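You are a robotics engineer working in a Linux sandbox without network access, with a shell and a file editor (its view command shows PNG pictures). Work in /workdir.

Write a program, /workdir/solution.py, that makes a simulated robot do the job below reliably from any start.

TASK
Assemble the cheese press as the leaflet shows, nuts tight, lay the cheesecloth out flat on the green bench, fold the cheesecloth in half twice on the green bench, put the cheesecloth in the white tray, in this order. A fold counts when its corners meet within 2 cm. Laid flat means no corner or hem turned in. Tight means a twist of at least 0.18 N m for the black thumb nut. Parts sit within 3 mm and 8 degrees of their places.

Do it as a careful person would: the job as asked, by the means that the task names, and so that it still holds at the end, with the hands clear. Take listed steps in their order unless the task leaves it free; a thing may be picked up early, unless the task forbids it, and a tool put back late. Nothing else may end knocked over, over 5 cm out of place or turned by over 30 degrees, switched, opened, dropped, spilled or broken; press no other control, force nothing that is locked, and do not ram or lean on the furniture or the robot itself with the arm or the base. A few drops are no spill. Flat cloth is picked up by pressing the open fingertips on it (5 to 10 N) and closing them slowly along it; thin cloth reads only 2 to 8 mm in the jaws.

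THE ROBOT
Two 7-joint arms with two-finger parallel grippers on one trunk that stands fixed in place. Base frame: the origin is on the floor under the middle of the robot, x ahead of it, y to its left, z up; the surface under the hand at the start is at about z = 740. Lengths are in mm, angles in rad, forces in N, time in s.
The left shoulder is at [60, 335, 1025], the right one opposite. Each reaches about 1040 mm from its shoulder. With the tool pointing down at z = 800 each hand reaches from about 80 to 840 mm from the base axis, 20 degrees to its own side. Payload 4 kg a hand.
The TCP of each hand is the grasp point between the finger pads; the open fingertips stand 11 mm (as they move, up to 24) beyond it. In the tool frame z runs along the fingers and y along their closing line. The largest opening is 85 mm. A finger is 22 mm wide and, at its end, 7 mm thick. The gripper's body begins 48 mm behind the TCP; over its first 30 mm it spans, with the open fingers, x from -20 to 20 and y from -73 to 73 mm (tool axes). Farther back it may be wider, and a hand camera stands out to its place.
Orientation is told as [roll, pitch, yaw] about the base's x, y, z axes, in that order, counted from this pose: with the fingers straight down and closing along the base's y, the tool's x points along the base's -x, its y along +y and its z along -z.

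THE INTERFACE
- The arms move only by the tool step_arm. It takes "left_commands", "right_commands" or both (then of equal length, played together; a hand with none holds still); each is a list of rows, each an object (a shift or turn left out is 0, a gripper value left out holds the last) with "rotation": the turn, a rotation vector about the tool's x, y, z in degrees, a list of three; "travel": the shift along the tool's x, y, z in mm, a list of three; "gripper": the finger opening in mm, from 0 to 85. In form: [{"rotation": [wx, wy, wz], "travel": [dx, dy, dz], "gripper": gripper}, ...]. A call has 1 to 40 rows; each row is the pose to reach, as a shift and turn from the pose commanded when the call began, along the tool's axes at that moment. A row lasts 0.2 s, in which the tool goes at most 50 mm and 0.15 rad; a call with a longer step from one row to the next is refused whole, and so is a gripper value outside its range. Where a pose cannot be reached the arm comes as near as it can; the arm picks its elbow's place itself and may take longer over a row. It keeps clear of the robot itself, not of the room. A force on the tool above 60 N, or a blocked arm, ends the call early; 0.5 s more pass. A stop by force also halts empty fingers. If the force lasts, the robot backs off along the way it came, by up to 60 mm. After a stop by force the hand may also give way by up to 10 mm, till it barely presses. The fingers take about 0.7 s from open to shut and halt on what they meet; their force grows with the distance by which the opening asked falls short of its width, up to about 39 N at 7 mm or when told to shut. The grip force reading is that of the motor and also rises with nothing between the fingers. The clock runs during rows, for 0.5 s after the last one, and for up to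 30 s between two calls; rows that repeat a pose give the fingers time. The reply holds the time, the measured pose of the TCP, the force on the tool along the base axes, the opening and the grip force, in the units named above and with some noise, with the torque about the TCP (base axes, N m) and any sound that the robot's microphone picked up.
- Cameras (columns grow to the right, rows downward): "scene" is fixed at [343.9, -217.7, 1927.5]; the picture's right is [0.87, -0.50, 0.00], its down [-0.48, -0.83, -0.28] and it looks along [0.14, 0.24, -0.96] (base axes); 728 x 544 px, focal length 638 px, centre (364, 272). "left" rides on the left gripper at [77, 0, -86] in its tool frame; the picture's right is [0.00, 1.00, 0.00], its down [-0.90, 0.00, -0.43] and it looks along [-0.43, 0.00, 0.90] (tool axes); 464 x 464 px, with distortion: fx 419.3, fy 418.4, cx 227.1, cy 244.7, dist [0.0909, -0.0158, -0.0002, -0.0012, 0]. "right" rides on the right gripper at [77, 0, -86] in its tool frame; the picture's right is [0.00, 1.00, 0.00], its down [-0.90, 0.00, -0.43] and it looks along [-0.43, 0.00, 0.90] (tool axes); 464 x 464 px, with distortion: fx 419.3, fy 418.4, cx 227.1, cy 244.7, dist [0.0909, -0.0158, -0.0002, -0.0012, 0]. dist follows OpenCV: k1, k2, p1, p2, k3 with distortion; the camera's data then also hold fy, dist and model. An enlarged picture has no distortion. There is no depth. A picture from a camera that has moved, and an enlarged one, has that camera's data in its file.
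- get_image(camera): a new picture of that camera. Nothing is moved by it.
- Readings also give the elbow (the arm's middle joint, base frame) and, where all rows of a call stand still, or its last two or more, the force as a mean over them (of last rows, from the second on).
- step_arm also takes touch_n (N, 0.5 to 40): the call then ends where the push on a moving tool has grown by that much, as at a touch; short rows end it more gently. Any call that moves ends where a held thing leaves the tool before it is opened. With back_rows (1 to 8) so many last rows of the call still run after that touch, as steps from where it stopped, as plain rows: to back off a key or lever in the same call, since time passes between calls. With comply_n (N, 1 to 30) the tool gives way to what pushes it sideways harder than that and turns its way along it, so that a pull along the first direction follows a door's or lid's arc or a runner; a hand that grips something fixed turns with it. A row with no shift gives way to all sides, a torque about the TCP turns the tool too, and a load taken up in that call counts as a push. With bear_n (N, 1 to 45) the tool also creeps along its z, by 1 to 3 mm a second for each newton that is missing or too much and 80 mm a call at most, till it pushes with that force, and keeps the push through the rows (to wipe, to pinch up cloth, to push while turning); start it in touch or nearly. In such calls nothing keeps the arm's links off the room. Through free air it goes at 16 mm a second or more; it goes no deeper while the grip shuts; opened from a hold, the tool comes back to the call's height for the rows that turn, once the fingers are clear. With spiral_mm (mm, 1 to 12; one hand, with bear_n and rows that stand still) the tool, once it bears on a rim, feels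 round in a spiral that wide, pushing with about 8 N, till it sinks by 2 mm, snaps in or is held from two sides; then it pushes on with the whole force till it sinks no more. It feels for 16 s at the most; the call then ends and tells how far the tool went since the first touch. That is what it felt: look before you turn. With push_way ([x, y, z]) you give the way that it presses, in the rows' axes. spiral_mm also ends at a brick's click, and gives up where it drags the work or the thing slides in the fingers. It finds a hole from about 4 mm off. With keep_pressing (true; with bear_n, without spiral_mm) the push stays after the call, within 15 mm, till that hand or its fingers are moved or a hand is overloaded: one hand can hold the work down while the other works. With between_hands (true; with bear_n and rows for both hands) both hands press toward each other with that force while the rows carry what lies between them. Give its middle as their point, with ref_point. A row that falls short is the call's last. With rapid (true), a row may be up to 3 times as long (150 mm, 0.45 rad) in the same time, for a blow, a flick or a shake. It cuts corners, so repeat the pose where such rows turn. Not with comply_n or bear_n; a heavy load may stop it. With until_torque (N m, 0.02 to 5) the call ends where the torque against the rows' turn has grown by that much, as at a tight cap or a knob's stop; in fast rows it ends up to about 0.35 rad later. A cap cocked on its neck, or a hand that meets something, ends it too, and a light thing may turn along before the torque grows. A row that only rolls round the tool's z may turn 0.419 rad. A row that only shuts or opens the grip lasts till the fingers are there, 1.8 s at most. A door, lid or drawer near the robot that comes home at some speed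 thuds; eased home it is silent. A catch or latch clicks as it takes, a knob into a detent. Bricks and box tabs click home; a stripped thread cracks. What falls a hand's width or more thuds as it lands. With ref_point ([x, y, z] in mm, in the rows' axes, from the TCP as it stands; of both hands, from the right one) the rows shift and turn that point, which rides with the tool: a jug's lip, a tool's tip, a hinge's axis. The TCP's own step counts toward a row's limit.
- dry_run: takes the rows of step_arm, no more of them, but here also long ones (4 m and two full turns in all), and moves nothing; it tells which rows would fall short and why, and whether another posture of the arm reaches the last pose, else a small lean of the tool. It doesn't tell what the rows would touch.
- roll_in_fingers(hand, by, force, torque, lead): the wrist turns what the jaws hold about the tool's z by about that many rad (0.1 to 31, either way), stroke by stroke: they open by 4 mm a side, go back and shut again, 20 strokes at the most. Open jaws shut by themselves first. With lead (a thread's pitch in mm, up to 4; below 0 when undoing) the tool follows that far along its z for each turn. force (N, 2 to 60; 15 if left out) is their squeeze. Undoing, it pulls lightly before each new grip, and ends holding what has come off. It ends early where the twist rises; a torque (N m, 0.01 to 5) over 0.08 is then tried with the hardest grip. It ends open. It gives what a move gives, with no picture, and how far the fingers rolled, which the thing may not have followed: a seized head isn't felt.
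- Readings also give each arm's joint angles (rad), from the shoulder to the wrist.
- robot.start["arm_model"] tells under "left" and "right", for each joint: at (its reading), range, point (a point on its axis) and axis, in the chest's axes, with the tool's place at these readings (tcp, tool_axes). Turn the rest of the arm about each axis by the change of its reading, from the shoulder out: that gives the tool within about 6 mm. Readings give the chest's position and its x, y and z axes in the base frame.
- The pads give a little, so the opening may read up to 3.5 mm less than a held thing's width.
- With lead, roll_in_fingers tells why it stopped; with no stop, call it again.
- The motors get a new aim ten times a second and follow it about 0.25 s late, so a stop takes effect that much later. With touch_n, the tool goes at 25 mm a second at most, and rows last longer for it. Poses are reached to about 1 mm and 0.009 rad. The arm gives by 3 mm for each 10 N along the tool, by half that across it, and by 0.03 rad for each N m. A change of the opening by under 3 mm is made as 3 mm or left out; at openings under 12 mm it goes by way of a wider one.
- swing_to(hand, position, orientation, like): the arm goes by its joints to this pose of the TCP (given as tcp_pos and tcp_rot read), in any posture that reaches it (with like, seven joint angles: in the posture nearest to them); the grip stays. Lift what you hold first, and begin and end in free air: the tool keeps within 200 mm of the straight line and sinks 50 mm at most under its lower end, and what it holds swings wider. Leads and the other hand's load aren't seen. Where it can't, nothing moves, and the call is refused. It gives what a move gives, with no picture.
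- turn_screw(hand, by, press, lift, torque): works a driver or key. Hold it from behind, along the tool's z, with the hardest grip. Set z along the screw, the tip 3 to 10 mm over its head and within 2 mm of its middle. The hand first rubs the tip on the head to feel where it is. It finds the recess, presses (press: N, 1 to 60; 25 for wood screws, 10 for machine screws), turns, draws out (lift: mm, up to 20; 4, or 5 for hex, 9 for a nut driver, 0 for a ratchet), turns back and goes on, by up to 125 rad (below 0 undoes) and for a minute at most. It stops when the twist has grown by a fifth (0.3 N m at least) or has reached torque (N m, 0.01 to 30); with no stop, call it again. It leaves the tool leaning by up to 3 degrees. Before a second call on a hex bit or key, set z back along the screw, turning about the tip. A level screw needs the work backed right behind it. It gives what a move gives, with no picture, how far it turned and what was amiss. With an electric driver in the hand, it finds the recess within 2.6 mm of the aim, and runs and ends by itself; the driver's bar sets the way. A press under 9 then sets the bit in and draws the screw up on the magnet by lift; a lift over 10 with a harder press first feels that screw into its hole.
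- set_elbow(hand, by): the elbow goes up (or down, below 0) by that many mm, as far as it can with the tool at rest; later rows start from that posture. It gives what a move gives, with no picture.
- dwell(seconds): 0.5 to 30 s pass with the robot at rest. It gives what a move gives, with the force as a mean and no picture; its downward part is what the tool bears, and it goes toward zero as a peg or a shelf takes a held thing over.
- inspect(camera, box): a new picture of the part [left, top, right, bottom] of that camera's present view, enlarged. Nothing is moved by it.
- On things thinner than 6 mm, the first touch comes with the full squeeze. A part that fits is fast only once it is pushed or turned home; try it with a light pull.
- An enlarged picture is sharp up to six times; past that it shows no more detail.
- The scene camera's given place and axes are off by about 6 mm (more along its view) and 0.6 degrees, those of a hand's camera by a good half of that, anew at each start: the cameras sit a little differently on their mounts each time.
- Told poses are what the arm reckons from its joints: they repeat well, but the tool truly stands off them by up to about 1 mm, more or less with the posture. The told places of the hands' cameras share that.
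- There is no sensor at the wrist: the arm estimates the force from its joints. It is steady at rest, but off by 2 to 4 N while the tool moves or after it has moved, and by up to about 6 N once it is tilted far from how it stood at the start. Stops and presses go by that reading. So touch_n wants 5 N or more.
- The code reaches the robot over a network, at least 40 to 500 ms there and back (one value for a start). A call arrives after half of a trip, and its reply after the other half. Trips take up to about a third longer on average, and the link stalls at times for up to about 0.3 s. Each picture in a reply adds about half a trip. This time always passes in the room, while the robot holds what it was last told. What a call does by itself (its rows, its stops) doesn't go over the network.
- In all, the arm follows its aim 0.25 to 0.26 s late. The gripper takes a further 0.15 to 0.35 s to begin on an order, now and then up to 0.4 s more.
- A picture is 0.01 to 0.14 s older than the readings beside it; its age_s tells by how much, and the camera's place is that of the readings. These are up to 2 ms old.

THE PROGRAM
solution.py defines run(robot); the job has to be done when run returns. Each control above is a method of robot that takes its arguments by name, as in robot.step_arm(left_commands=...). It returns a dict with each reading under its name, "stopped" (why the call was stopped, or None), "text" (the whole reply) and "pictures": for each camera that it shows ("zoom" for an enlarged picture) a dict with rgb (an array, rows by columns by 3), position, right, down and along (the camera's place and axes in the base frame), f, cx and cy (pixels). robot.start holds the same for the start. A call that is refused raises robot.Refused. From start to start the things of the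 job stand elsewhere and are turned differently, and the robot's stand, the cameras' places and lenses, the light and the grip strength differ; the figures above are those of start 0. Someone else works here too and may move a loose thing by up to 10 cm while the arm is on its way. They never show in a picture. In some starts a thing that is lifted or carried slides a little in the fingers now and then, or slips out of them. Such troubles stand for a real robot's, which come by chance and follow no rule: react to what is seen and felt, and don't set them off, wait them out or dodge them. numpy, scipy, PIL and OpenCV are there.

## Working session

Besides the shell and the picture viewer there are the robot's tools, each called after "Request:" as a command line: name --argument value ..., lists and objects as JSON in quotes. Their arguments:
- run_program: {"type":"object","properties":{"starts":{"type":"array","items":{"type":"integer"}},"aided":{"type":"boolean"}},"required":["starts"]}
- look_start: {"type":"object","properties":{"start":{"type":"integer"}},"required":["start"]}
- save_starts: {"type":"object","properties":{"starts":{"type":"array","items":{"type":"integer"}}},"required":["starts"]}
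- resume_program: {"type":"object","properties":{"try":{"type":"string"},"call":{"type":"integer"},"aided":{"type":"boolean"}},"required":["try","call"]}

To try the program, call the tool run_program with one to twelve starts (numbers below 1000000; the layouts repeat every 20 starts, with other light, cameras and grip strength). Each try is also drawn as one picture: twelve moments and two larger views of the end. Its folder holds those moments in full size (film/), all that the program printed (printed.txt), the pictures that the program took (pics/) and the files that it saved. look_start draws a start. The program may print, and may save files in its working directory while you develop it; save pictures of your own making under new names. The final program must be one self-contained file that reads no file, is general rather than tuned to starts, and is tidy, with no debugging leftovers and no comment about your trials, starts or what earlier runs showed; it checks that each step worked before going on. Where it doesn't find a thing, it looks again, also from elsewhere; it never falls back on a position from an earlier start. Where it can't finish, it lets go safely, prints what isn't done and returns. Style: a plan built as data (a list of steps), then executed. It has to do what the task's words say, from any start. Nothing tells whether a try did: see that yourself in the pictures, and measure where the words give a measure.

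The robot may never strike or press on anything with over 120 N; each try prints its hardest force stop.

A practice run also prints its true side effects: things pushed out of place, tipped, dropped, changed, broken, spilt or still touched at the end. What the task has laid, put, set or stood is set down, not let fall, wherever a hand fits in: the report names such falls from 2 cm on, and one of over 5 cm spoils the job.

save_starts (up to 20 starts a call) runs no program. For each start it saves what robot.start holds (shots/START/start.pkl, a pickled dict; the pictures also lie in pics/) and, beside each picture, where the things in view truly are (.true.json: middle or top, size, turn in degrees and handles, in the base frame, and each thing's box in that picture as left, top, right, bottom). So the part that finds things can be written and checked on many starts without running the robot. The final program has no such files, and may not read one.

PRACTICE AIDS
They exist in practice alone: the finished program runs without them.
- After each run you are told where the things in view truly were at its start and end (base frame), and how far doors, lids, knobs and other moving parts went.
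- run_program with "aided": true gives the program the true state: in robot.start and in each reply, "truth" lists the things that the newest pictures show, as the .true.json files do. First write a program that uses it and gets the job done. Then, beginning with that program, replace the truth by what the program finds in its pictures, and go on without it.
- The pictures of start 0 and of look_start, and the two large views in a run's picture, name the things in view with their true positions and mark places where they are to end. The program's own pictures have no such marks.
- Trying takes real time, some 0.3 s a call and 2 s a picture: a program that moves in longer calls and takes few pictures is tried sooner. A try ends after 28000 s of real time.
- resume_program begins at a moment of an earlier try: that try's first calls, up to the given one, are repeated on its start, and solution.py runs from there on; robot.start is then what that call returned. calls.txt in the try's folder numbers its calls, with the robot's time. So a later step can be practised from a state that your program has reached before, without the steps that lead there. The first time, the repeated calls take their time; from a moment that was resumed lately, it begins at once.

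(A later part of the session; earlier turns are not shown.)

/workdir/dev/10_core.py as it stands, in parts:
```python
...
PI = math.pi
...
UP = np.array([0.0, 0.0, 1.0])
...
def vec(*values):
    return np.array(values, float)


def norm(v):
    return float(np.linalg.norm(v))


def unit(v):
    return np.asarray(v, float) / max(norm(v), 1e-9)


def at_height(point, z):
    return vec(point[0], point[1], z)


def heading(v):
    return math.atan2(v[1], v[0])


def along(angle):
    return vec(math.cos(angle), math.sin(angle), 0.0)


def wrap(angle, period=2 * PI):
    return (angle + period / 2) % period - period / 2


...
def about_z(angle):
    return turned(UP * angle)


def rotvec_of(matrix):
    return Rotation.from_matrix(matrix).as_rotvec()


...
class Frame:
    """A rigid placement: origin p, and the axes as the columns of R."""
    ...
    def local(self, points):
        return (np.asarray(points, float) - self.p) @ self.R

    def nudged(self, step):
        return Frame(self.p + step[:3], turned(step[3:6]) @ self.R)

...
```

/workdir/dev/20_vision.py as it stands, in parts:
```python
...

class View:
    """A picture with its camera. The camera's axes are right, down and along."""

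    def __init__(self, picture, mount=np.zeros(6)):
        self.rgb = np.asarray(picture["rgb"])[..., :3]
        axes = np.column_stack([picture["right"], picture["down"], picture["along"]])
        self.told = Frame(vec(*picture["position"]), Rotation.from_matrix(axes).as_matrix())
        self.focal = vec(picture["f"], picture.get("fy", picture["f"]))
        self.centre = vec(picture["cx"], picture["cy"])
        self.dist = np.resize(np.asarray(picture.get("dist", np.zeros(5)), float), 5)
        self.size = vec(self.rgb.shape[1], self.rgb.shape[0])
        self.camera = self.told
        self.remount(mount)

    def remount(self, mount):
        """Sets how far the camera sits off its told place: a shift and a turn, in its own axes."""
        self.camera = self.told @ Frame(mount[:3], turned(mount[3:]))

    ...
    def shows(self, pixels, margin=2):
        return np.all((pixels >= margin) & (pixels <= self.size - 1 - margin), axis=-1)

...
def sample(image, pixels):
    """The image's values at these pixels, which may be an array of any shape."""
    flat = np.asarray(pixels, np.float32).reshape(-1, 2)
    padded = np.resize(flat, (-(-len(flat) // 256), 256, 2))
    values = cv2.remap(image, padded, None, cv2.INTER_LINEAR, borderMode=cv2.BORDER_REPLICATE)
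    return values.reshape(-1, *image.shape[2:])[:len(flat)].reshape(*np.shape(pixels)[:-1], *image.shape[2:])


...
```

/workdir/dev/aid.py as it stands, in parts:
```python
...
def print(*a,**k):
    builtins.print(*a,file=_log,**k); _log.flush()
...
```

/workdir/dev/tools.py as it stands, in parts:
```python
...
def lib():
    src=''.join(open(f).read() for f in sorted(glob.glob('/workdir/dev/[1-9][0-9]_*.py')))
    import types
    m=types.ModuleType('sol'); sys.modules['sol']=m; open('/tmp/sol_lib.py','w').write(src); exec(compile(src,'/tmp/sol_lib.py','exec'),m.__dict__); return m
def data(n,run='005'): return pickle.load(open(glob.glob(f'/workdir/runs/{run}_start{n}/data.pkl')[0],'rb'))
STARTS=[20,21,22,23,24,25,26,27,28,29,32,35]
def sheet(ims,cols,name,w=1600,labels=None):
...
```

View /workdir/v/a.png

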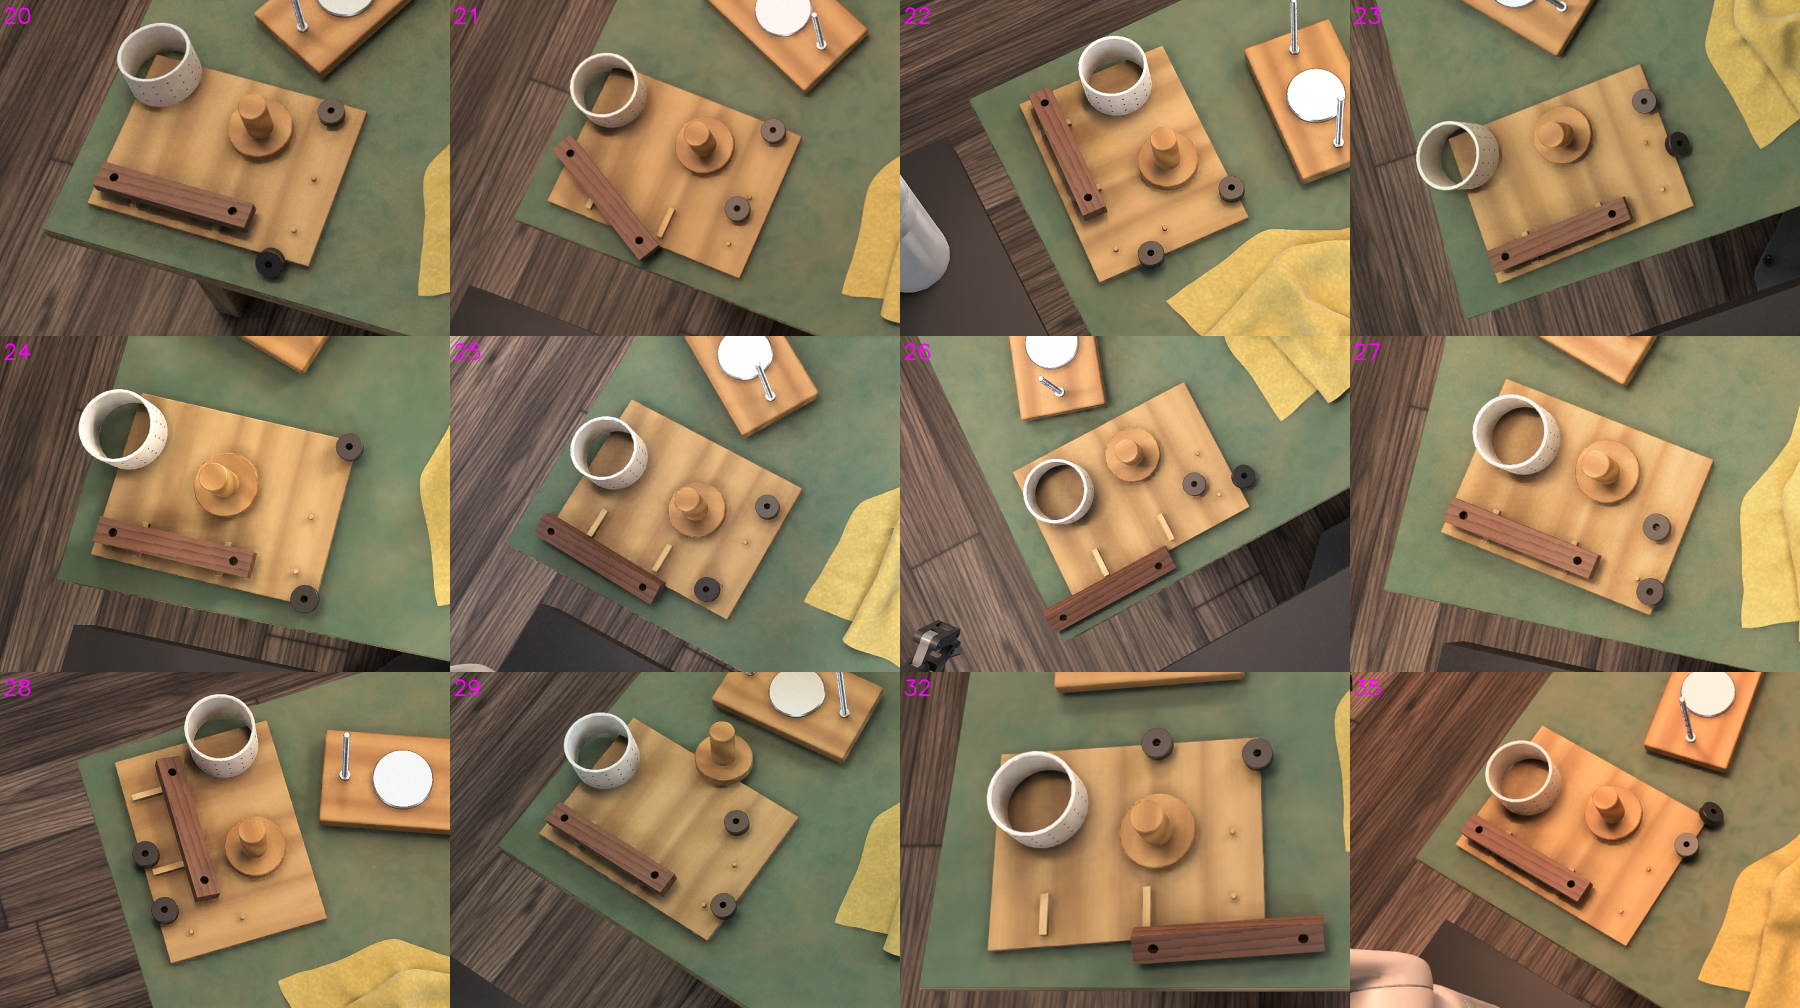

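View /workdir/v/b.png

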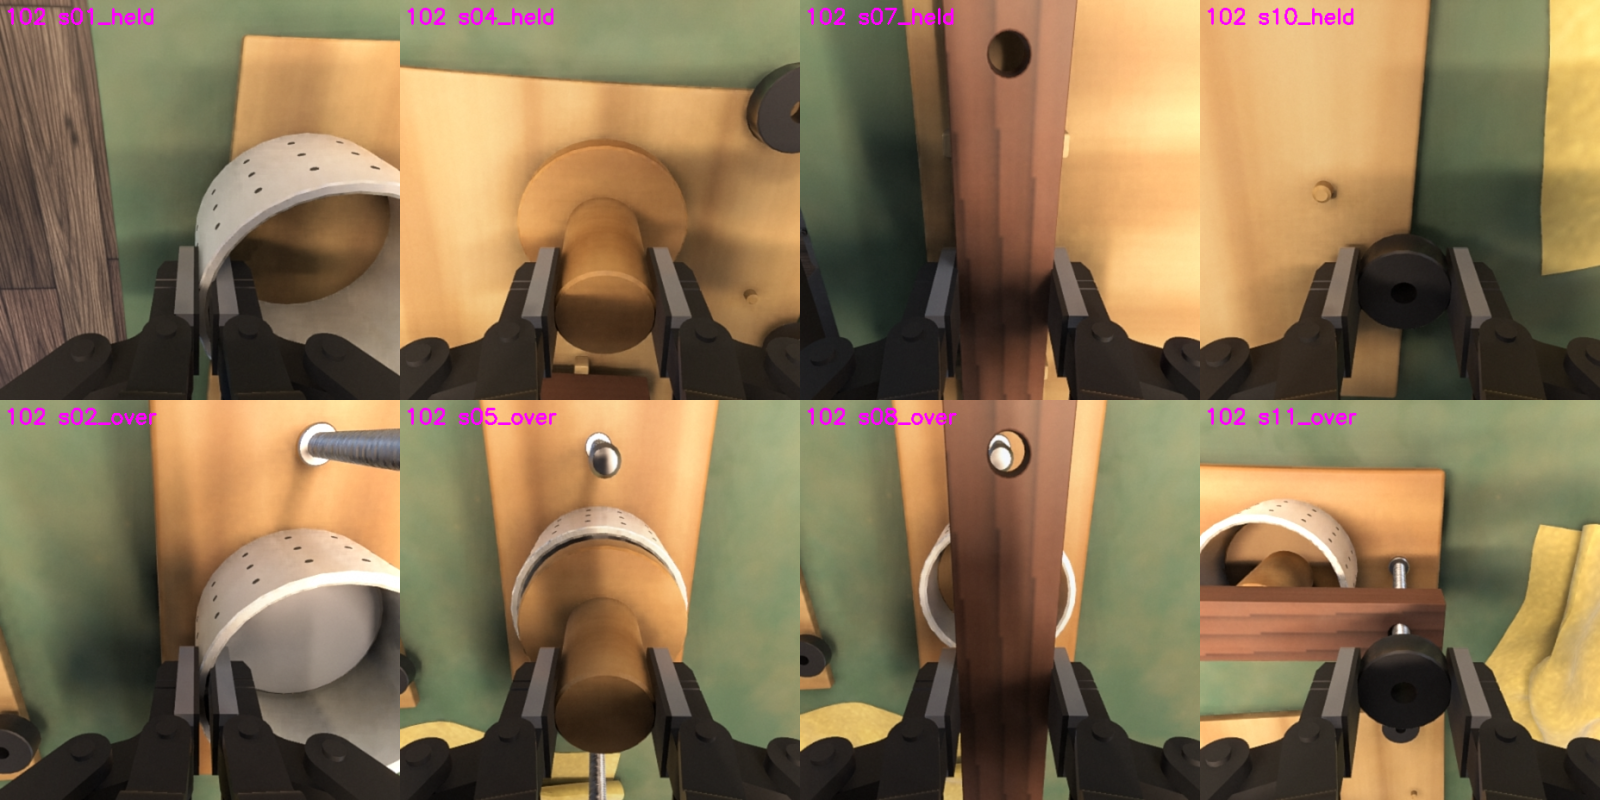

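```bash
cd /workdir; cat > dev/25_models.py <<'E'


# ---------------------------------------------------------------- shapes, and fitting them to pictures

@dataclass
class Round:
    """An upright cylinder in a thing's own frame."""
    radius: float
    bottom: float
    top: float
    x: float = 0.0

    def holds(self, points, margin):
        inside = np.hypot(points[..., 0] - self.x, points[..., 1]) < self.radius + margin
        return inside & (points[..., 2] > self.bottom - margin) & (points[..., 2] < self.top + margin)

    def edges(self, eye, spacing):
        """Points on the two rims and on the outline as seen from eye, with the edges' directions."""
        angles = np.linspace(0, 2 * PI, max(14, int(2 * PI * self.radius / spacing)), endpoint=False)
        out = np.column_stack([np.cos(angles), np.sin(angles), 0 * angles])
        lines = [(vec(self.x, 0, z) + out * self.radius, np.cross(UP, out)) for z in (self.bottom, self.top)]
        toward = at_height(eye, 0) - vec(self.x, 0, 0)
        if norm(toward) > self.radius:
            for sign in (-1, 1):
                foot = along(heading(toward) + sign * math.acos(self.radius / norm(toward))) * self.radius
                lines.append(segment(foot + vec(self.x, 0, self.bottom), foot + vec(self.x, 0, self.top), spacing))
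        return lines


@dataclass
class Block:
    """A box between two corners in a thing's own frame."""
    low: tuple
    high: tuple

    def holds(self, points, margin):
        return np.all((points > vec(*self.low) - margin) & (points < vec(*self.high) + margin), axis=-1)

    def edges(self, eye, spacing):
        corners = [vec(x, y, z) for x in (self.low[0], self.high[0]) for y in (self.low[1], self.high[1])
                   for z in (self.low[2], self.high[2])]
        return [segment(corners[i], corners[i | bit], spacing) for i in range(8) for bit in (1, 2, 4) if not i & bit]


def segment(a, b, spacing):
    count = max(1, int(norm(b - a) / spacing))
    return a + np.outer((np.arange(count) + 0.5) / count, b - a), np.tile(unit(b - a), (count, 1))


@dataclass
class Shape:
    """Solids less holes. Its chief edges lie at the height face; spacing is that of the points on its edges."""
    solids: list
    holes: list = field(default_factory=list)
    face: float = 0.0
    spacing: float = 4.0

    def hides(self, points, eye):
        rays = eye - points
        rays /= np.linalg.norm(rays, axis=1, keepdims=True)
        way = points[:, None] + rays[:, None] * np.r_[1:10:1.5, 10:70:3, 70:150:6][:, None]
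        inside = np.any([solid.holds(way, -0.15) for solid in self.solids], axis=0)
        for hole in self.holes:
            inside &= ~hole.holds(way, 0.15)
        return inside.any(axis=1)

    def edges(self, eye):
        lines = [line for body in self.solids + self.holes for line in body.edges(eye, self.spacing)]
        points, directions = (np.concatenate(part) for part in zip(*lines))
        seen = ~self.hides(points, eye)
        return points[seen], directions[seen]


def fingertip(gap):
    """How far the fingertips stand beyond the TCP at this opening."""
    return float(np.interp(gap, [0, 20, 40, 60, 85], [24.3, 23.8, 22.2, 18.8, 11.0]))


def fingers(gap):
    """The fingers and their knuckles in the tool's frame, a little too large."""
    inner, tip = gap / 2 - 1, fingertip(gap) + 1
    spans = [(12, inner, inner + 13, -40, tip), (16, inner + 2, inner + 22, -50, tip - 30), (21, inner, 80, -70, tip - 45)]
    return Shape([Block((-x, min(s * a, s * b), low), (x, max(s * a, s * b), high))
                  for x, a, b, low, high in spans for s in (-1, 1)])


def visible_edges(view, shape, frame):
    """The edge points that the picture should show: in the thing's frame, as pixels, and the pixels' normals."""
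    points, directions = shape.edges(frame.local(view.camera.p))
    pixels = view.pixels(frame.place(points))
    keep = view.shows(pixels, 3)
    for other, place in view.blockers:
        keep[keep] = ~other.hides(place.local(frame.place(points[keep])), place.local(view.camera.p))
    ahead = view.pixels(frame.place(points + directions * 0.5)) - pixels
    length = np.linalg.norm(ahead, axis=1)
    keep &= length > 0.35 * np.median(length)
    return points[keep], pixels[keep], ahead[keep][:, ::-1] * vec(-1, 1) / length[keep, None]


def nearest_edges(view, pixels, normals, reach):
    """How far along each normal the picture has an edge, and how clear that is, from 0 to 1."""
    steps = np.arange(-reach - 1, reach + 1.01, 0.5)
    line = pixels[:, None] + normals[:, None] * steps[:, None]
    colours = sum(sample(view.smooth, line + (normals[:, ::-1] * vec(-s, s))[:, None]) for s in (-1.2, 0, 1.2)) / 3
    slope = np.linalg.norm(colours[:, 2:] - colours[:, :-2], axis=-1)
    contrast = slope / (np.linalg.norm(colours[:, 1:-1], axis=-1) + 35)
    before, here, after = slope[:, :-2], slope[:, 1:-1], slope[:, 2:]
    clear = ((here >= before) & (here > after)) * contrast[:, 1:-1] ** 2 / (contrast[:, 1:-1] ** 2 + 0.025 ** 2)
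    offsets = steps[2:-2] + 0.25 * (after - before) / np.maximum(2 * here - before - after, 1e-6)
    best = np.arange(len(pixels)), np.argmax(clear * np.exp(-(steps[2:-2] / reach) ** 2), axis=1)
    return np.clip(offsets[best], -reach, reach), clear[best]


def agreement(views, shape, frame):
    """The share of the shape's visible edges that the pictures bear out."""
    marks = []
    for view in views:
        _, pixels, normals = visible_edges(view, shape, frame)
        if len(pixels):
            offsets, clear = nearest_edges(view, pixels, normals, 2)
            marks.extend(clear * np.exp(-(offsets / 1.3) ** 2))
    return float(np.sum(marks)) / max(len(marks), 25)


def fit(views, shape, start, doubt, reaches=(6, 4, 3, 2, 2), mount=None):
    """Moves the shape from start till its edges lie on the pictures' edges.

    doubt is how far start may be off, as a shift and a turn. If a mount is given, it is refined in place.
    """
    scale = np.r_[doubt, [] if mount is None else MOUNT_DOUBT]
    state = np.r_[np.zeros(6), [] if mount is None else mount] / scale

    def placed(values):
        if mount is not None:
            mount[:] = (values * scale)[6:]
            for view in views:
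                view.remount(mount)
        return start.nudged(values * scale)

    def misses(values):
        frame = placed(values)
        return np.concatenate([np.sum((view.pixels(frame.place(points)) - goals) * normals, axis=1)
                               for view, points, goals, normals, _ in matches])

    for reach in reaches:
        matches = []
        for view in views:
            points, pixels, normals = visible_edges(view, shape, placed(state))
            if len(points):
                offsets, clear = nearest_edges(view, pixels, normals, reach)
                matches.append((view, points, pixels + normals * offsets[:, None], normals, clear))
        if not matches:
            break
        clear = np.concatenate([match[-1] for match in matches])
        miss = misses(state)
        slopes = np.column_stack([(misses(state + step) - miss) / 0.01 for step in np.eye(len(state)) * 0.01])
        change = np.zeros(len(state))
        for width in (reach, reach / 2, reach / 3, reach / 3):
            weighted = slopes.T * clear / (1 + ((miss + slopes @ change) / width) ** 2) / reach
            change = -np.linalg.solve(weighted @ slopes + np.eye(len(state)), weighted @ miss + state)
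        state = state + change
    return placed(state)


class Scan:
    """A picture laid flat on a level, for trying a shape at many places around a centre."""

    def __init__(self, view, centre, reach, margin, step):
        self.view, self.centre, self.step = view, centre, step
        self.reach, self.margin = int(reach / step), int(margin / step) + 1
        ticks = np.arange(-self.reach - self.margin, self.reach + self.margin + 1) * step
        self.ground = centre + np.stack([*np.meshgrid(ticks, ticks, indexing="ij"), np.zeros((len(ticks),) * 2)], -1)
        pixels = view.pixels(self.ground)
        blur = max(0.3, 0.4 * step * view.focal[0] / norm(view.camera.p - centre))
        flat = np.log(sample(cv2.GaussianBlur(view.smooth, (0, 0), blur), pixels) + 20)
        across, down = (cv2.Sobel(flat, cv2.CV_32F, a, 1 - a, scale=1 / 8) for a in (0, 1))
        slopes = [np.linalg.norm(across * math.cos(a) + down * math.sin(a), axis=-1) for a in np.arange(12) * PI / 12]
        total = np.hypot(slopes[0], slopes[6]) + 0.04
        self.edges = [cv2.GaussianBlur((np.maximum(slopes[i] - slopes[i - 6], 0) / total), (0, 0), 0.6)
                      * view.shows(pixels) for i in range(12)]

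    def scores(self, shape, frame):
        """How well the shape's chief edges match at each shift of frame, which stands at the centre."""
        points, directions = shape.edges(frame.local(self.view.camera.p))
        chief = np.abs(points[:, 2] - shape.face) < 25
        on_level = [self.view.on_level(self.view.pixels(frame.place(p)), self.centre[2])
                    for p in (points[chief], points[chief] + directions[chief])]
        cells = np.rint((on_level[0] - self.centre)[:, :2] / self.step).astype(int) + self.margin
        ahead = on_level[1] - on_level[0]
        ways = np.rint(np.arctan2(ahead[:, 1], ahead[:, 0]) * 12 / PI + 6).astype(int) % 12
        side = 2 * self.reach + 1
        total = np.zeros((side, side), np.float32)
        for (i, j), way in zip(np.clip(cells, 0, 2 * self.margin), ways):
            total += self.edges[way][i:i + side, j:j + side]
        return total / len(cells)

    def shift(self, cell):
        return vec(*(np.array(cell) - self.reach) * self.step, 0)
E
python3 - <<'E'
import re
s=open('/workdir/dev/20_vision.py').read()
s=s.replace('''class View:
    """A picture with its camera. The camera's axes are right, down and along."""

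    def __init__(self, picture, mount=np.zeros(6)):
        self.rgb = np.asarray(picture["rgb"])[..., :3]
''','''MOUNT_DOUBT = vec(3.0, 3.0, 4.0, 0.007, 0.007, 0.007)


class View:
    """A picture with its camera, whose axes are right, down and along. Blockers are shapes in the way."""

    def __init__(self, picture, mount=np.zeros(6), blockers=()):
        self.rgb = np.asarray(picture["rgb"])[..., :3]
        self.smooth = cv2.GaussianBlur(self.rgb.astype(np.float32), (0, 0), 0.7)
        self.blockers = list(blockers)
''')
open('/workdir/dev/20_vision.py','w').write(s)
E
cat >> dev/tools.py <<'E'
def overlay(S,view,items,scale=2,box=None):
    im=cv2.resize(view.rgb,None,fx=scale,fy=scale,interpolation=cv2.INTER_CUBIC)
    for shape,fr in items:
        for u in S.visible_edges(view,shape,fr)[1]:
            cv2.circle(im,(int(((u[0]+.5)*scale-.5)*16),int(((u[1]+.5)*scale-.5)*16)),18,(0,255,255),-1,cv2.LINE_AA,4)
    if box is not None:
        c=view.pixels(items[0][1].place([0,0,items[0][0].face/2])); p=box*scale; im=np.pad(im,((p,p),(p,p),(0,0)))
        u,v=np.clip((c*scale).astype(int),0,[im.shape[1]-2*p,im.shape[0]-2*p]); im=im[v:v+2*p,u:u+2*p]
    return im
def hview(S,c,mount=np.zeros(6),gap=85): return S.View(c,mount,[(S.fingers(gap),S.Frame(*c['tool']))])
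def tr(D,n): return [t for t in D['truth'] if t['name']==n]
E
cat > /tmp/t2.py <<'E'
import sys,time; sys.path.insert(0,'/workdir/dev')
from tools import *
S=lib(); np.set_printoptions(precision=2,suppress=True,linewidth=200)
BASE=S.Shape([S.Block((-100,-60,0),(100,60,23)),S.Round(38,23,29),S.Round(4,23,140,75),S.Round(4,23,140,-75)],face=23)
ims=[]
for n in STARTS:
    D=data(n); t=tr(D,'cheese press base')[0]; V=[hview(S,D[f'base{i}']) for i in range(3)]
    f0=S.Frame(S.at_height(t['centre'],740),S.about_z(np.radians(t['yaw']))); m=np.zeros(6); t0=time.time()
    f=S.fit(V,BASE,f0,[10,10,.3,.001,.001,.1],(14,10,6,4,3,2,2),m)
    print(n,f.p-f0.p,np.degrees(S.wrap(f.yaw-f0.yaw)).round(2),m[:3],np.degrees(m[3:]),round(S.agreement(V,BASE,f),2),round(time.time()-t0,2))
    if n in (20,23): ims+=[overlay(S,v,[(BASE,f)]) for v in V[:2]]
sheet(ims,2,'a',1856)
E
python3 /tmp/t2.py
```

```text
20 [-0.87 -1.4  -0.04] 0.2 [ 1.97 -0.69 -9.1 ] [ 0.15 -0.42 -0.28] 0.63 0.23
21 [-0.58  2.14 -0.09] -0.09 [  1.12   1.51 -16.93] [-0.41 -0.12 -0.1 ] 0.66 0.26
22 [-0.61 -1.38 -0.06] -0.16 [-2.55  3.38 -8.69] [-0.53 -0.15  0.03] 0.69 0.17
23 [-0.53  1.07  0.01] 0.45 [-0.16 -3.48 -1.91] [-0.63  0.3   0.14] 0.59 0.18
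24 [-0.14  1.96 -0.02] -0.23 [ 2.12 -1.44 -5.12] [-0.6   0.06 -0.02] 0.7 0.18
25 [-1.39 -1.79 -0.05] 0.32 [ 0.59 -0.81 -9.92] [-1.02 -0.64 -0.32] 0.63 0.18
26 [1.32 0.15 0.  ] -0.28 [ 2.63 -4.81 -2.99] [-0.86  0.09 -0.03] 0.59 0.18
27 [ 0.92 -1.33 -0.05] -0.43 [-1.5  -0.06 -9.92] [0.16 0.73 0.44] 0.68 0.17
28 [-0.26  0.24 -0.05] 0.46 [ -0.92  -2.29 -11.66] [-0.53  0.33  0.14] 0.7 0.18
29 [-0.22 -2.14 -0.05] -0.34 [ 3.56  3.93 -8.14] [-0.01  0.24  0.01] 0.65 0.17
32 [-0.78 -1.   -0.02] -0.0 [ 3.14 -0.27 -2.67] [-0.36 -0.   -0.12] 0.66 0.18
35 [ 1.65  1.13 -0.02] -0.73 [ 0.57 -2.1  -5.87] [-0.84 -0.03 -0.02] 0.65 0.17
```

View /workdir/v/a.png

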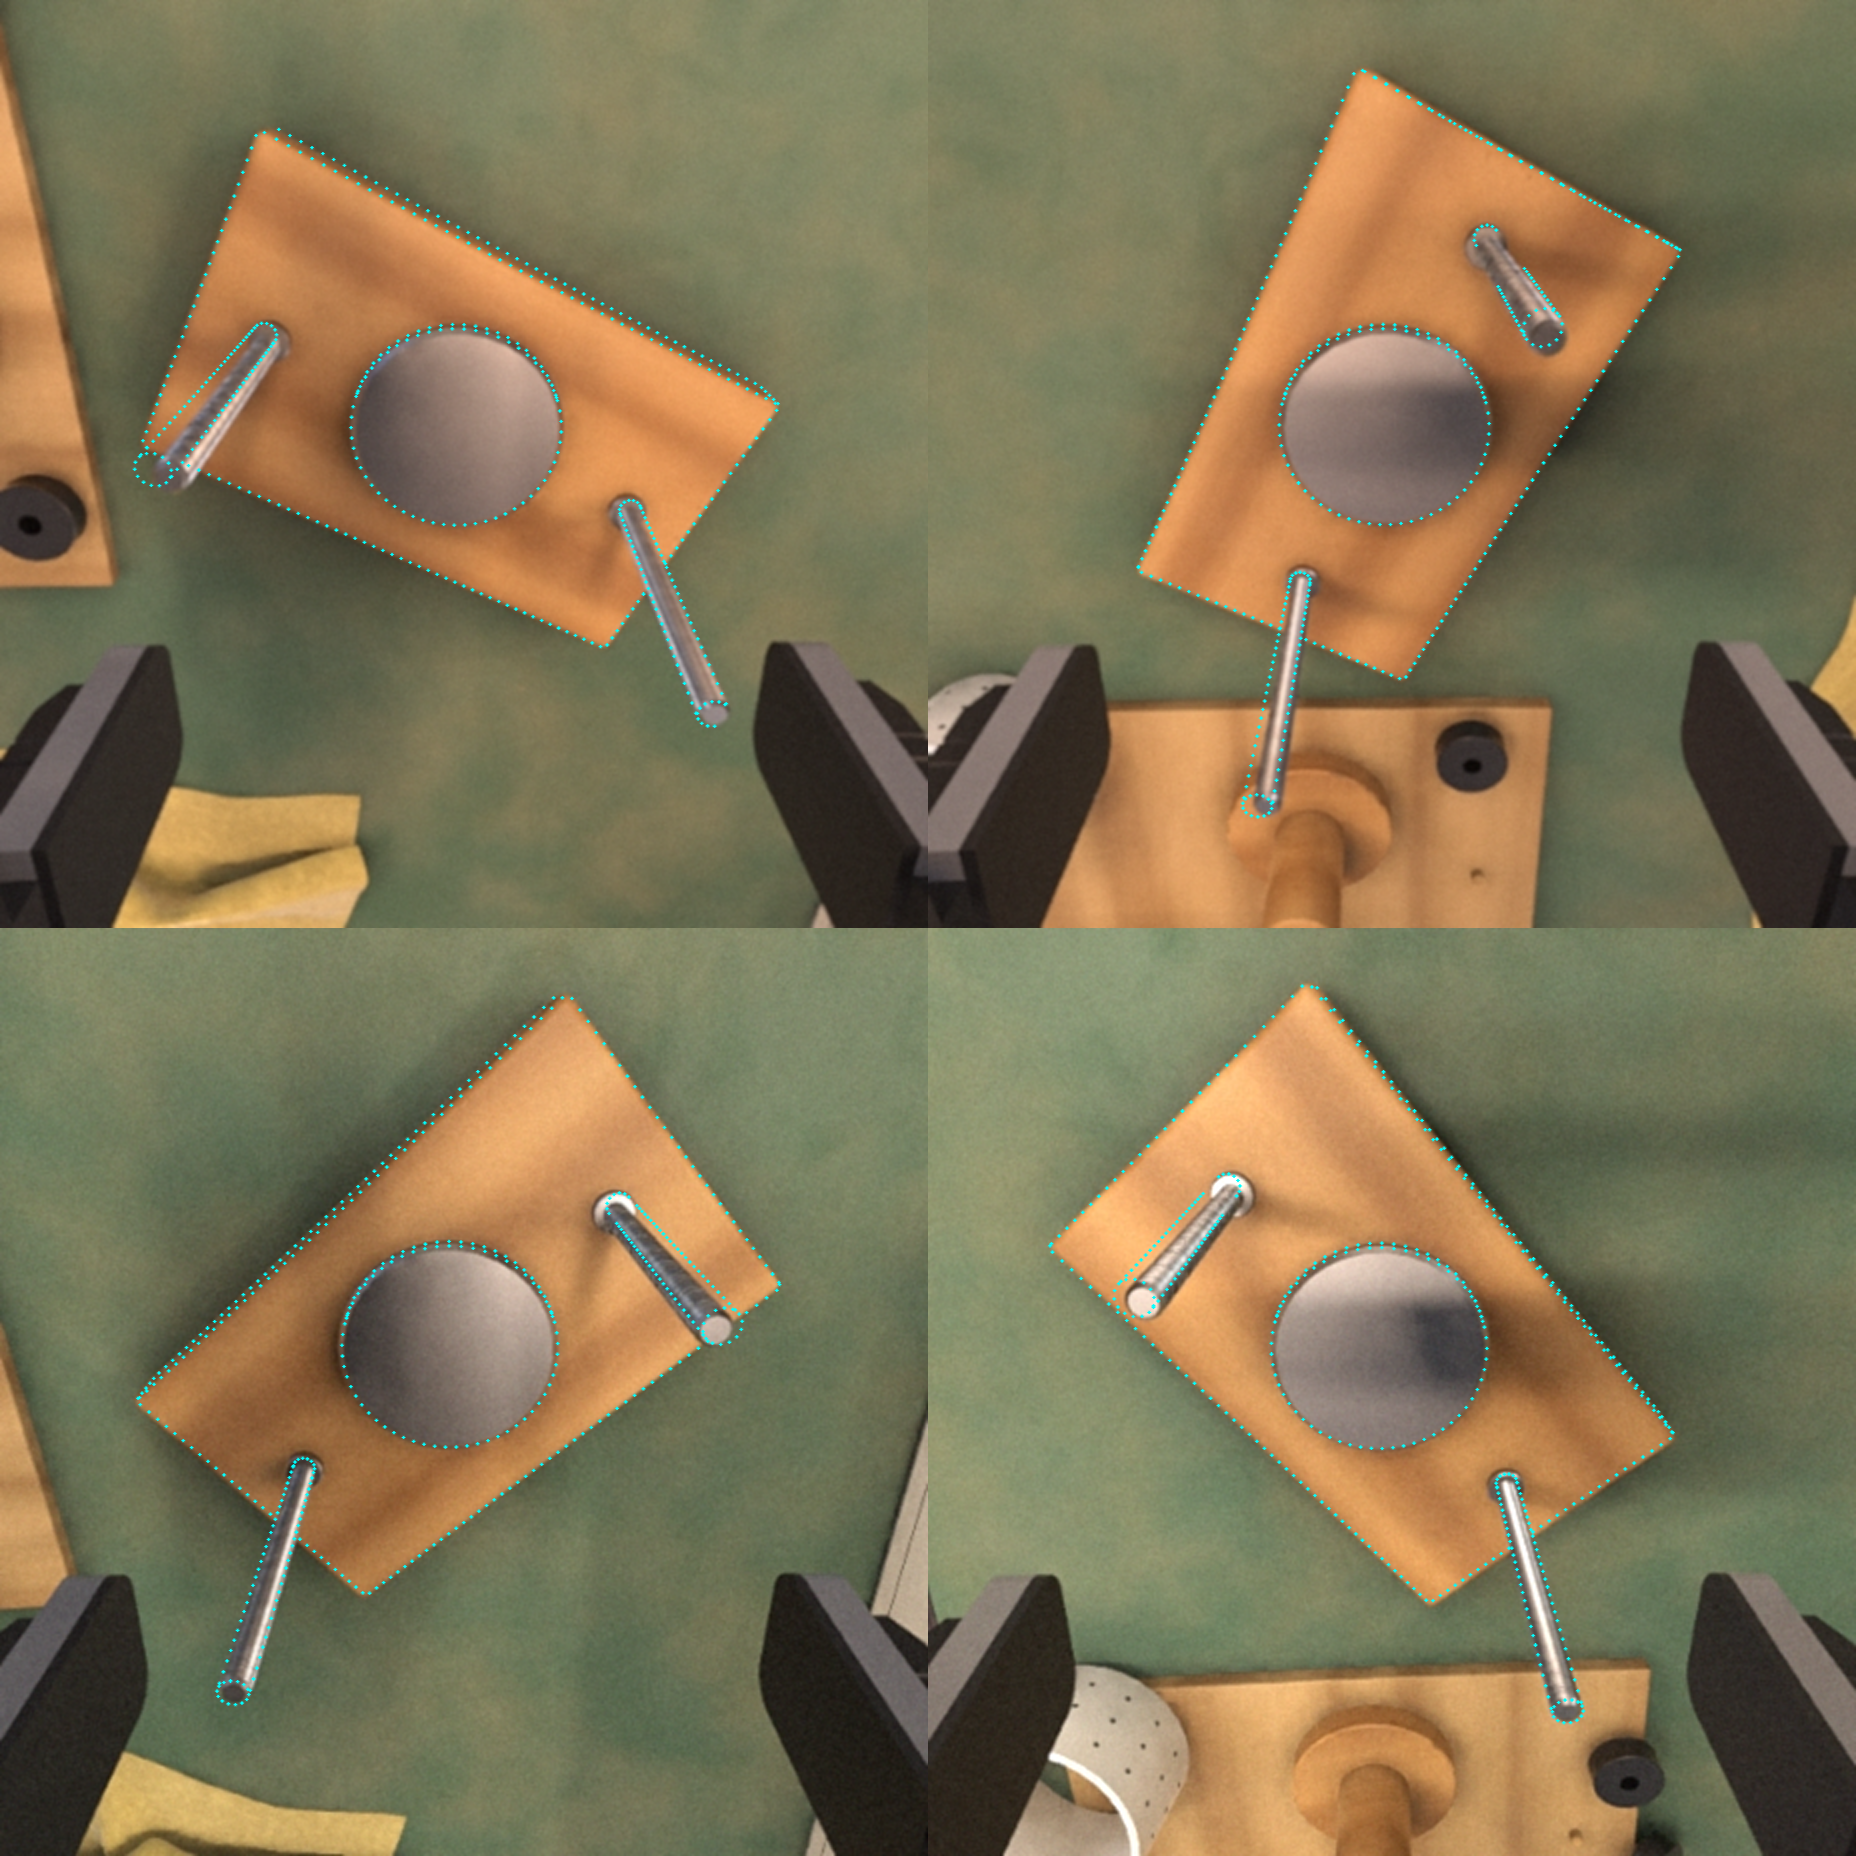

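```bash
cd /workdir; cat > dev/dims.py <<'E'
import sys,time; sys.path.insert(0,'/workdir/dev')
from tools import *
from scipy.optimize import least_squares
def calib(S,make,p0,sig,cases,rounds=(4,3,2,2,2)):
    """cases: dict(views, frame, doubt, mount or None)"""
    p=np.array(p0,float); sig=np.array(sig,float)
    def alledges(sh,eye): return np.concatenate([l[0] for b in sh.solids+sh.holes for l in b.edges(eye,sh.spacing)])
    for reach in rounds:
        H=np.diag(1/sig**2); b=(p-p0)/sig**2; ag=[]
        sh=make(p)
        for c in cases:
            m=c.get('mount'); f=S.fit(c['views'],sh,c['frame'],c['doubt'],(reach*2,reach,reach),m); c['fit']=f; ag.append(S.agreement(c['views'],sh,f))
            if m is not None: c['frame']=S.Frame(S.at_height(f.p,c['frame'].p[2]),S.about_z(f.yaw))
            J=[];r=[];w=[]
            for v in c['views']:
                eye=f.local(v.camera.p); A=alledges(sh,eye); P,U,N=S.visible_edges(v,sh,f)
                if not len(P): continue
                idx=np.array([np.argmin(np.abs(A-q).sum(1)) for q in P]); o,cl=S.nearest_edges(v,U,N,reach); cols=[]
                pr=lambda pts,fr: ((v.pixels(fr.place(pts))-U)*N).sum(1)
                for k in range(len(p)):
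                    for e in (1e-4,-1e-4):
                        A2=alledges(make(p+np.eye(len(p))[k]*e),eye)
                        if len(A2)==len(A): break
                    cols.append(pr(A2[idx],f)/e)
                for k in range(6): cols.append(pr(P,f.nudged(np.eye(6)[k]*1e-4))/1e-4)
                if m is not None:
                    for k in range(6): v.remount(m+np.eye(6)[k]*1e-4); cols.append(pr(P,f)/1e-4)
                    v.remount(m)
                J.append(np.array(cols).T); r.append(-o); w.append(cl/(1+(o/(reach/2.5))**2)/reach)
            J=np.vstack(J);r=np.concatenate(r);w=np.concatenate(w); n=len(p)
            Hc=J.T*w@J; bc=J.T*w@r; s=np.r_[c['doubt'],[] if m is None else S.MOUNT_DOUBT]
            x=np.r_[f.p-c['frame'].p,S.rotvec_of(f.R@c['frame'].R.T),[] if m is None else m]
            Hc[n:,n:]+=np.diag(1/s**2); bc[n:]+=x/s**2
            K=Hc[:n,n:]@np.linalg.inv(Hc[n:,n:]); H+=Hc[:n,:n]-K@Hc[n:,:n]; b+=bc[:n]-K@bc[n:]
        p=p-np.linalg.solve(H,b); print(reach,p.round(2),np.mean(ag).round(3))
    return p
E
cat > /tmp/t2.py <<'E'
import sys; sys.path.insert(0,'/workdir/dev')
from dims import *
S=lib(); np.set_printoptions(precision=2,suppress=True,linewidth=200)
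def make(p):
    hx,hy,lo,top,r,dt,rx,rr,rt,wr=p
    return S.Shape([S.Block((-hx,-hy,lo),(hx,hy,top)),S.Round(r,top,dt)]+[b for s in(-1,1) for b in(S.Round(rr,top+1.5,rt,s*rx),S.Round(wr,top+1.4,top+1.5,s*rx))],face=23)
cases=[]
for n in STARTS:
    D=data(n); t=tr(D,'cheese press base')[0]; V=[hview(S,D[f'base{i}']) for i in range(3)]
    cases.append(dict(views=V,frame=S.Frame(S.at_height(t['centre'],740),S.about_z(np.radians(t['yaw']))),doubt=[5,5,.5,.001,.001,.1],mount=np.zeros(6),t=t))
p=calib(S,make,np.array([99,59,8,20,38,28,72,4,140,7.]),[3,3,5,3,2,3,2,1,.3,2],cases,(5,4,4,3,3,2,2,2))
for n,c in zip(STARTS,cases):
    f=c['fit'];m=c['mount']; print(n,f.p-S.at_height(c['t']['centre'],740),np.degrees(S.wrap(f.yaw-np.radians(c['t']['yaw']))).round(2),m[:3],np.degrees(m[3:]),round(S.agreement(c['views'],make(p),f),2))
sheet([overlay(S,cases[k]['views'][j],[(make(p),cases[k]['fit'])])[100:860] for k,j in((0,0),(3,1))],2,'a',1600)
E
python3 /tmp/t2.py
```

```text
Traceback (most recent call last):
  File "/tmp/t2.py", line 11, in <module>
    p=calib(S,make,np.array([99,59,8,20,38,28,72,4,140,7.]),[3,3,5,3,2,3,2,1,.3,2],cases,(5,4,4,3,3,2,2,2))
  File "/workdir/dev/dims.py", line 24, in calib
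    cols.append(pr(A2[idx],f)/e)
                   ~~^^^^^
IndexError: index 674 is out of bounds for axis 0 with size 674
```

View /workdir/v/a.png

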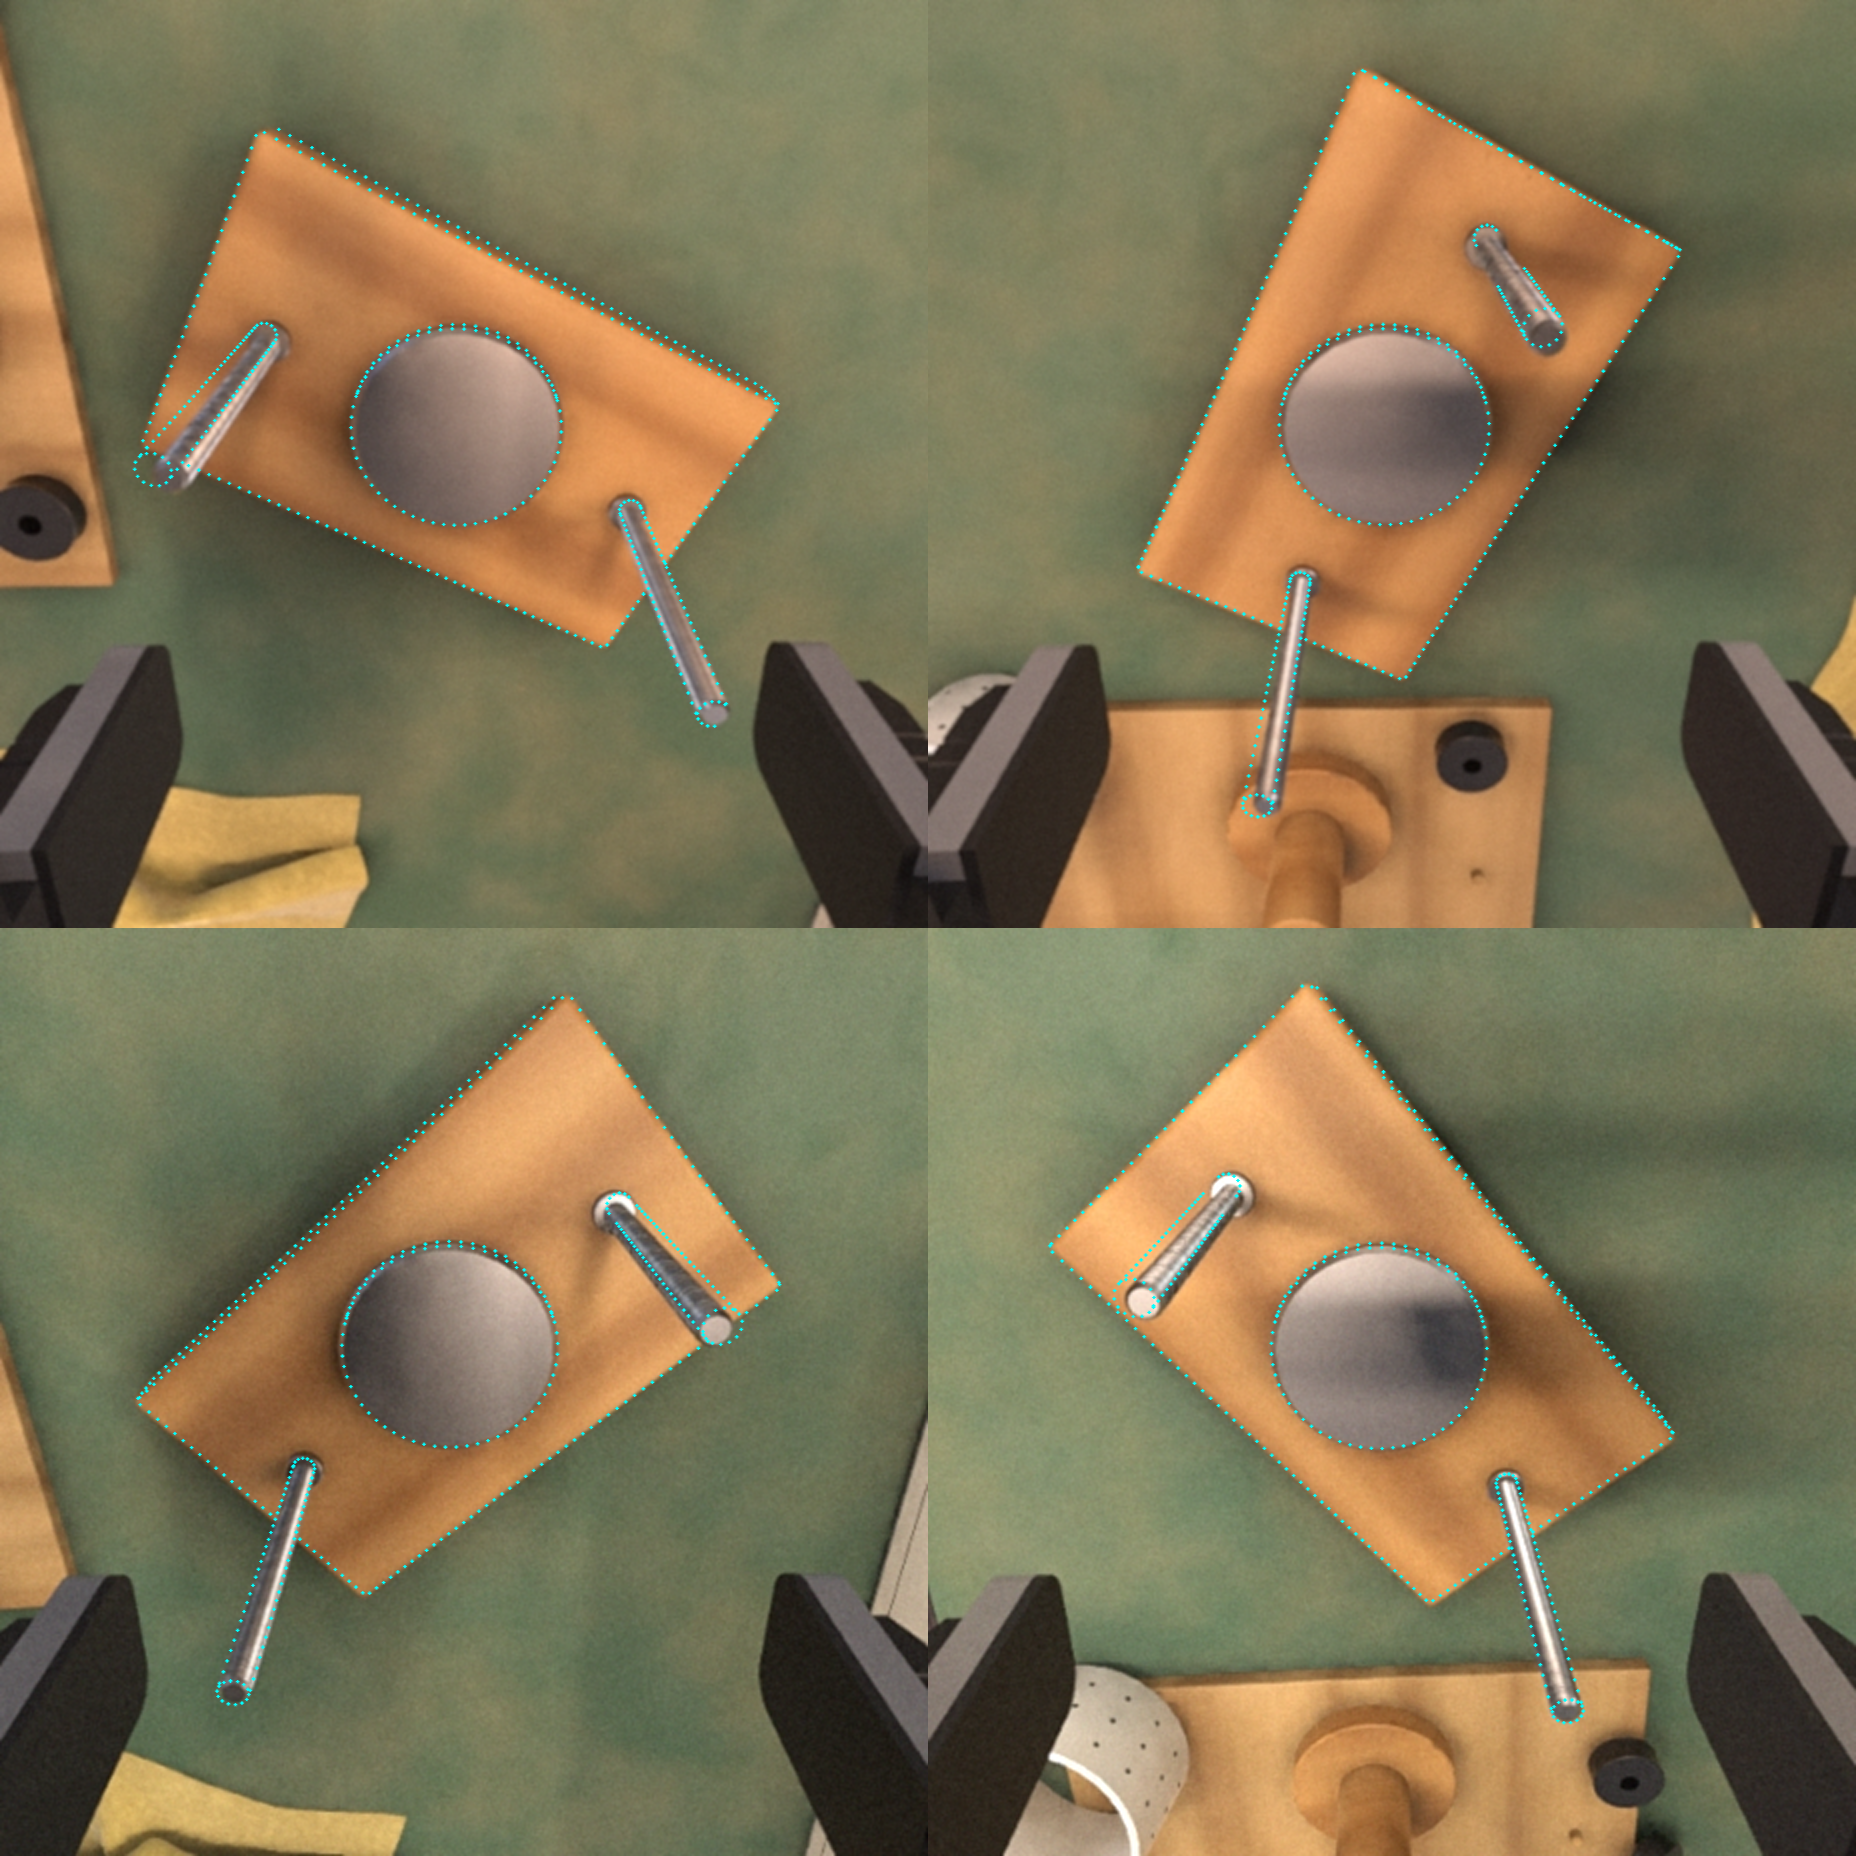

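```bash
cd /workdir; sed -i 's/p=np.array(p0,float); sig/p=np.array(p0,float)+np.arange(len(p0))*.0013+.003; sig/' dev/dims.py; python3 /tmp/t2.py
```

```text
5 [ 98.68  58.86   8.    21.13  37.65  26.97  71.47   3.78 139.91   6.84] 0.658
4 [ 98.44  58.73   5.04  21.84  37.57  26.65  71.21   3.72 139.9    6.8 ] 0.728
4 [ 98.23  58.61   4.3   22.48  37.48  26.82  70.99   3.67 139.9    6.75] 0.746
3 [ 98.14  58.56   4.07  22.9   37.48  27.09  70.9    3.66 139.88   6.76] 0.753
3 [ 98.05  58.51   4.41  23.41  37.46  27.48  70.82   3.66 139.85   6.76] 0.757
2 [ 97.98  58.48   4.75  23.83  37.47  27.84  70.79   3.69 139.83   6.78] 0.761
2 [ 97.95  58.46   4.98  24.1   37.48  28.07  70.78   3.73 139.81   6.8 ] 0.763
2 [ 97.94  58.45   5.12  24.25  37.49  28.2   70.79   3.77 139.79   6.81] 0.766
20 [-0.94 -1.44 -0.05] -0.08 [-2.61  0.09 -2.73] [0.31 0.31 0.21] 0.72
21 [-0.41  2.09 -0.19] -0.03 [  2.53   3.35 -10.58] [-0.04 -0.35 -0.26] 0.77
22 [-0.51 -1.36 -0.09] -0.28 [-3.33  4.46 -2.36] [-0.29 -0.01  0.12] 0.79
23 [-1.21  0.61  0.08] 0.28 [-0.28  1.58  5.16] [0.26 0.3  0.17] 0.73
24 [-0.06  1.87  0.02] -0.36 [0.97 0.41 0.79] [-0.23  0.25  0.09] 0.81
25 [-1.33 -1.71 -0.06] 0.19 [-3.75  1.22 -3.34] [-0.63  0.07  0.18] 0.74
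26 [0.83 0.08 0.05] -0.34 [1.83 1.   3.72] [0.17 0.24 0.05] 0.72
27 [ 0.96 -1.15 -0.08] -0.28 [ 2.05  0.63 -4.07] [0.32 0.14 0.06] 0.82
28 [-0.6   0.43 -0.08] 0.2 [-0.65  0.55 -5.02] [-0.01  0.22  0.32] 0.79
29 [-0.18 -1.92 -0.07] -0.25 [ 4.1   3.83 -1.98] [ 0.03  0.12 -0.05] 0.74
32 [-0.75 -1.22  0.01] 0.02 [2.46 2.   3.31] [ 0.05  0.11 -0.03] 0.76
35 [ 1.02  0.97 -0.  ] -0.5 [1.75 2.57 1.67] [ 0.02 -0.22 -0.2 ] 0.8
```

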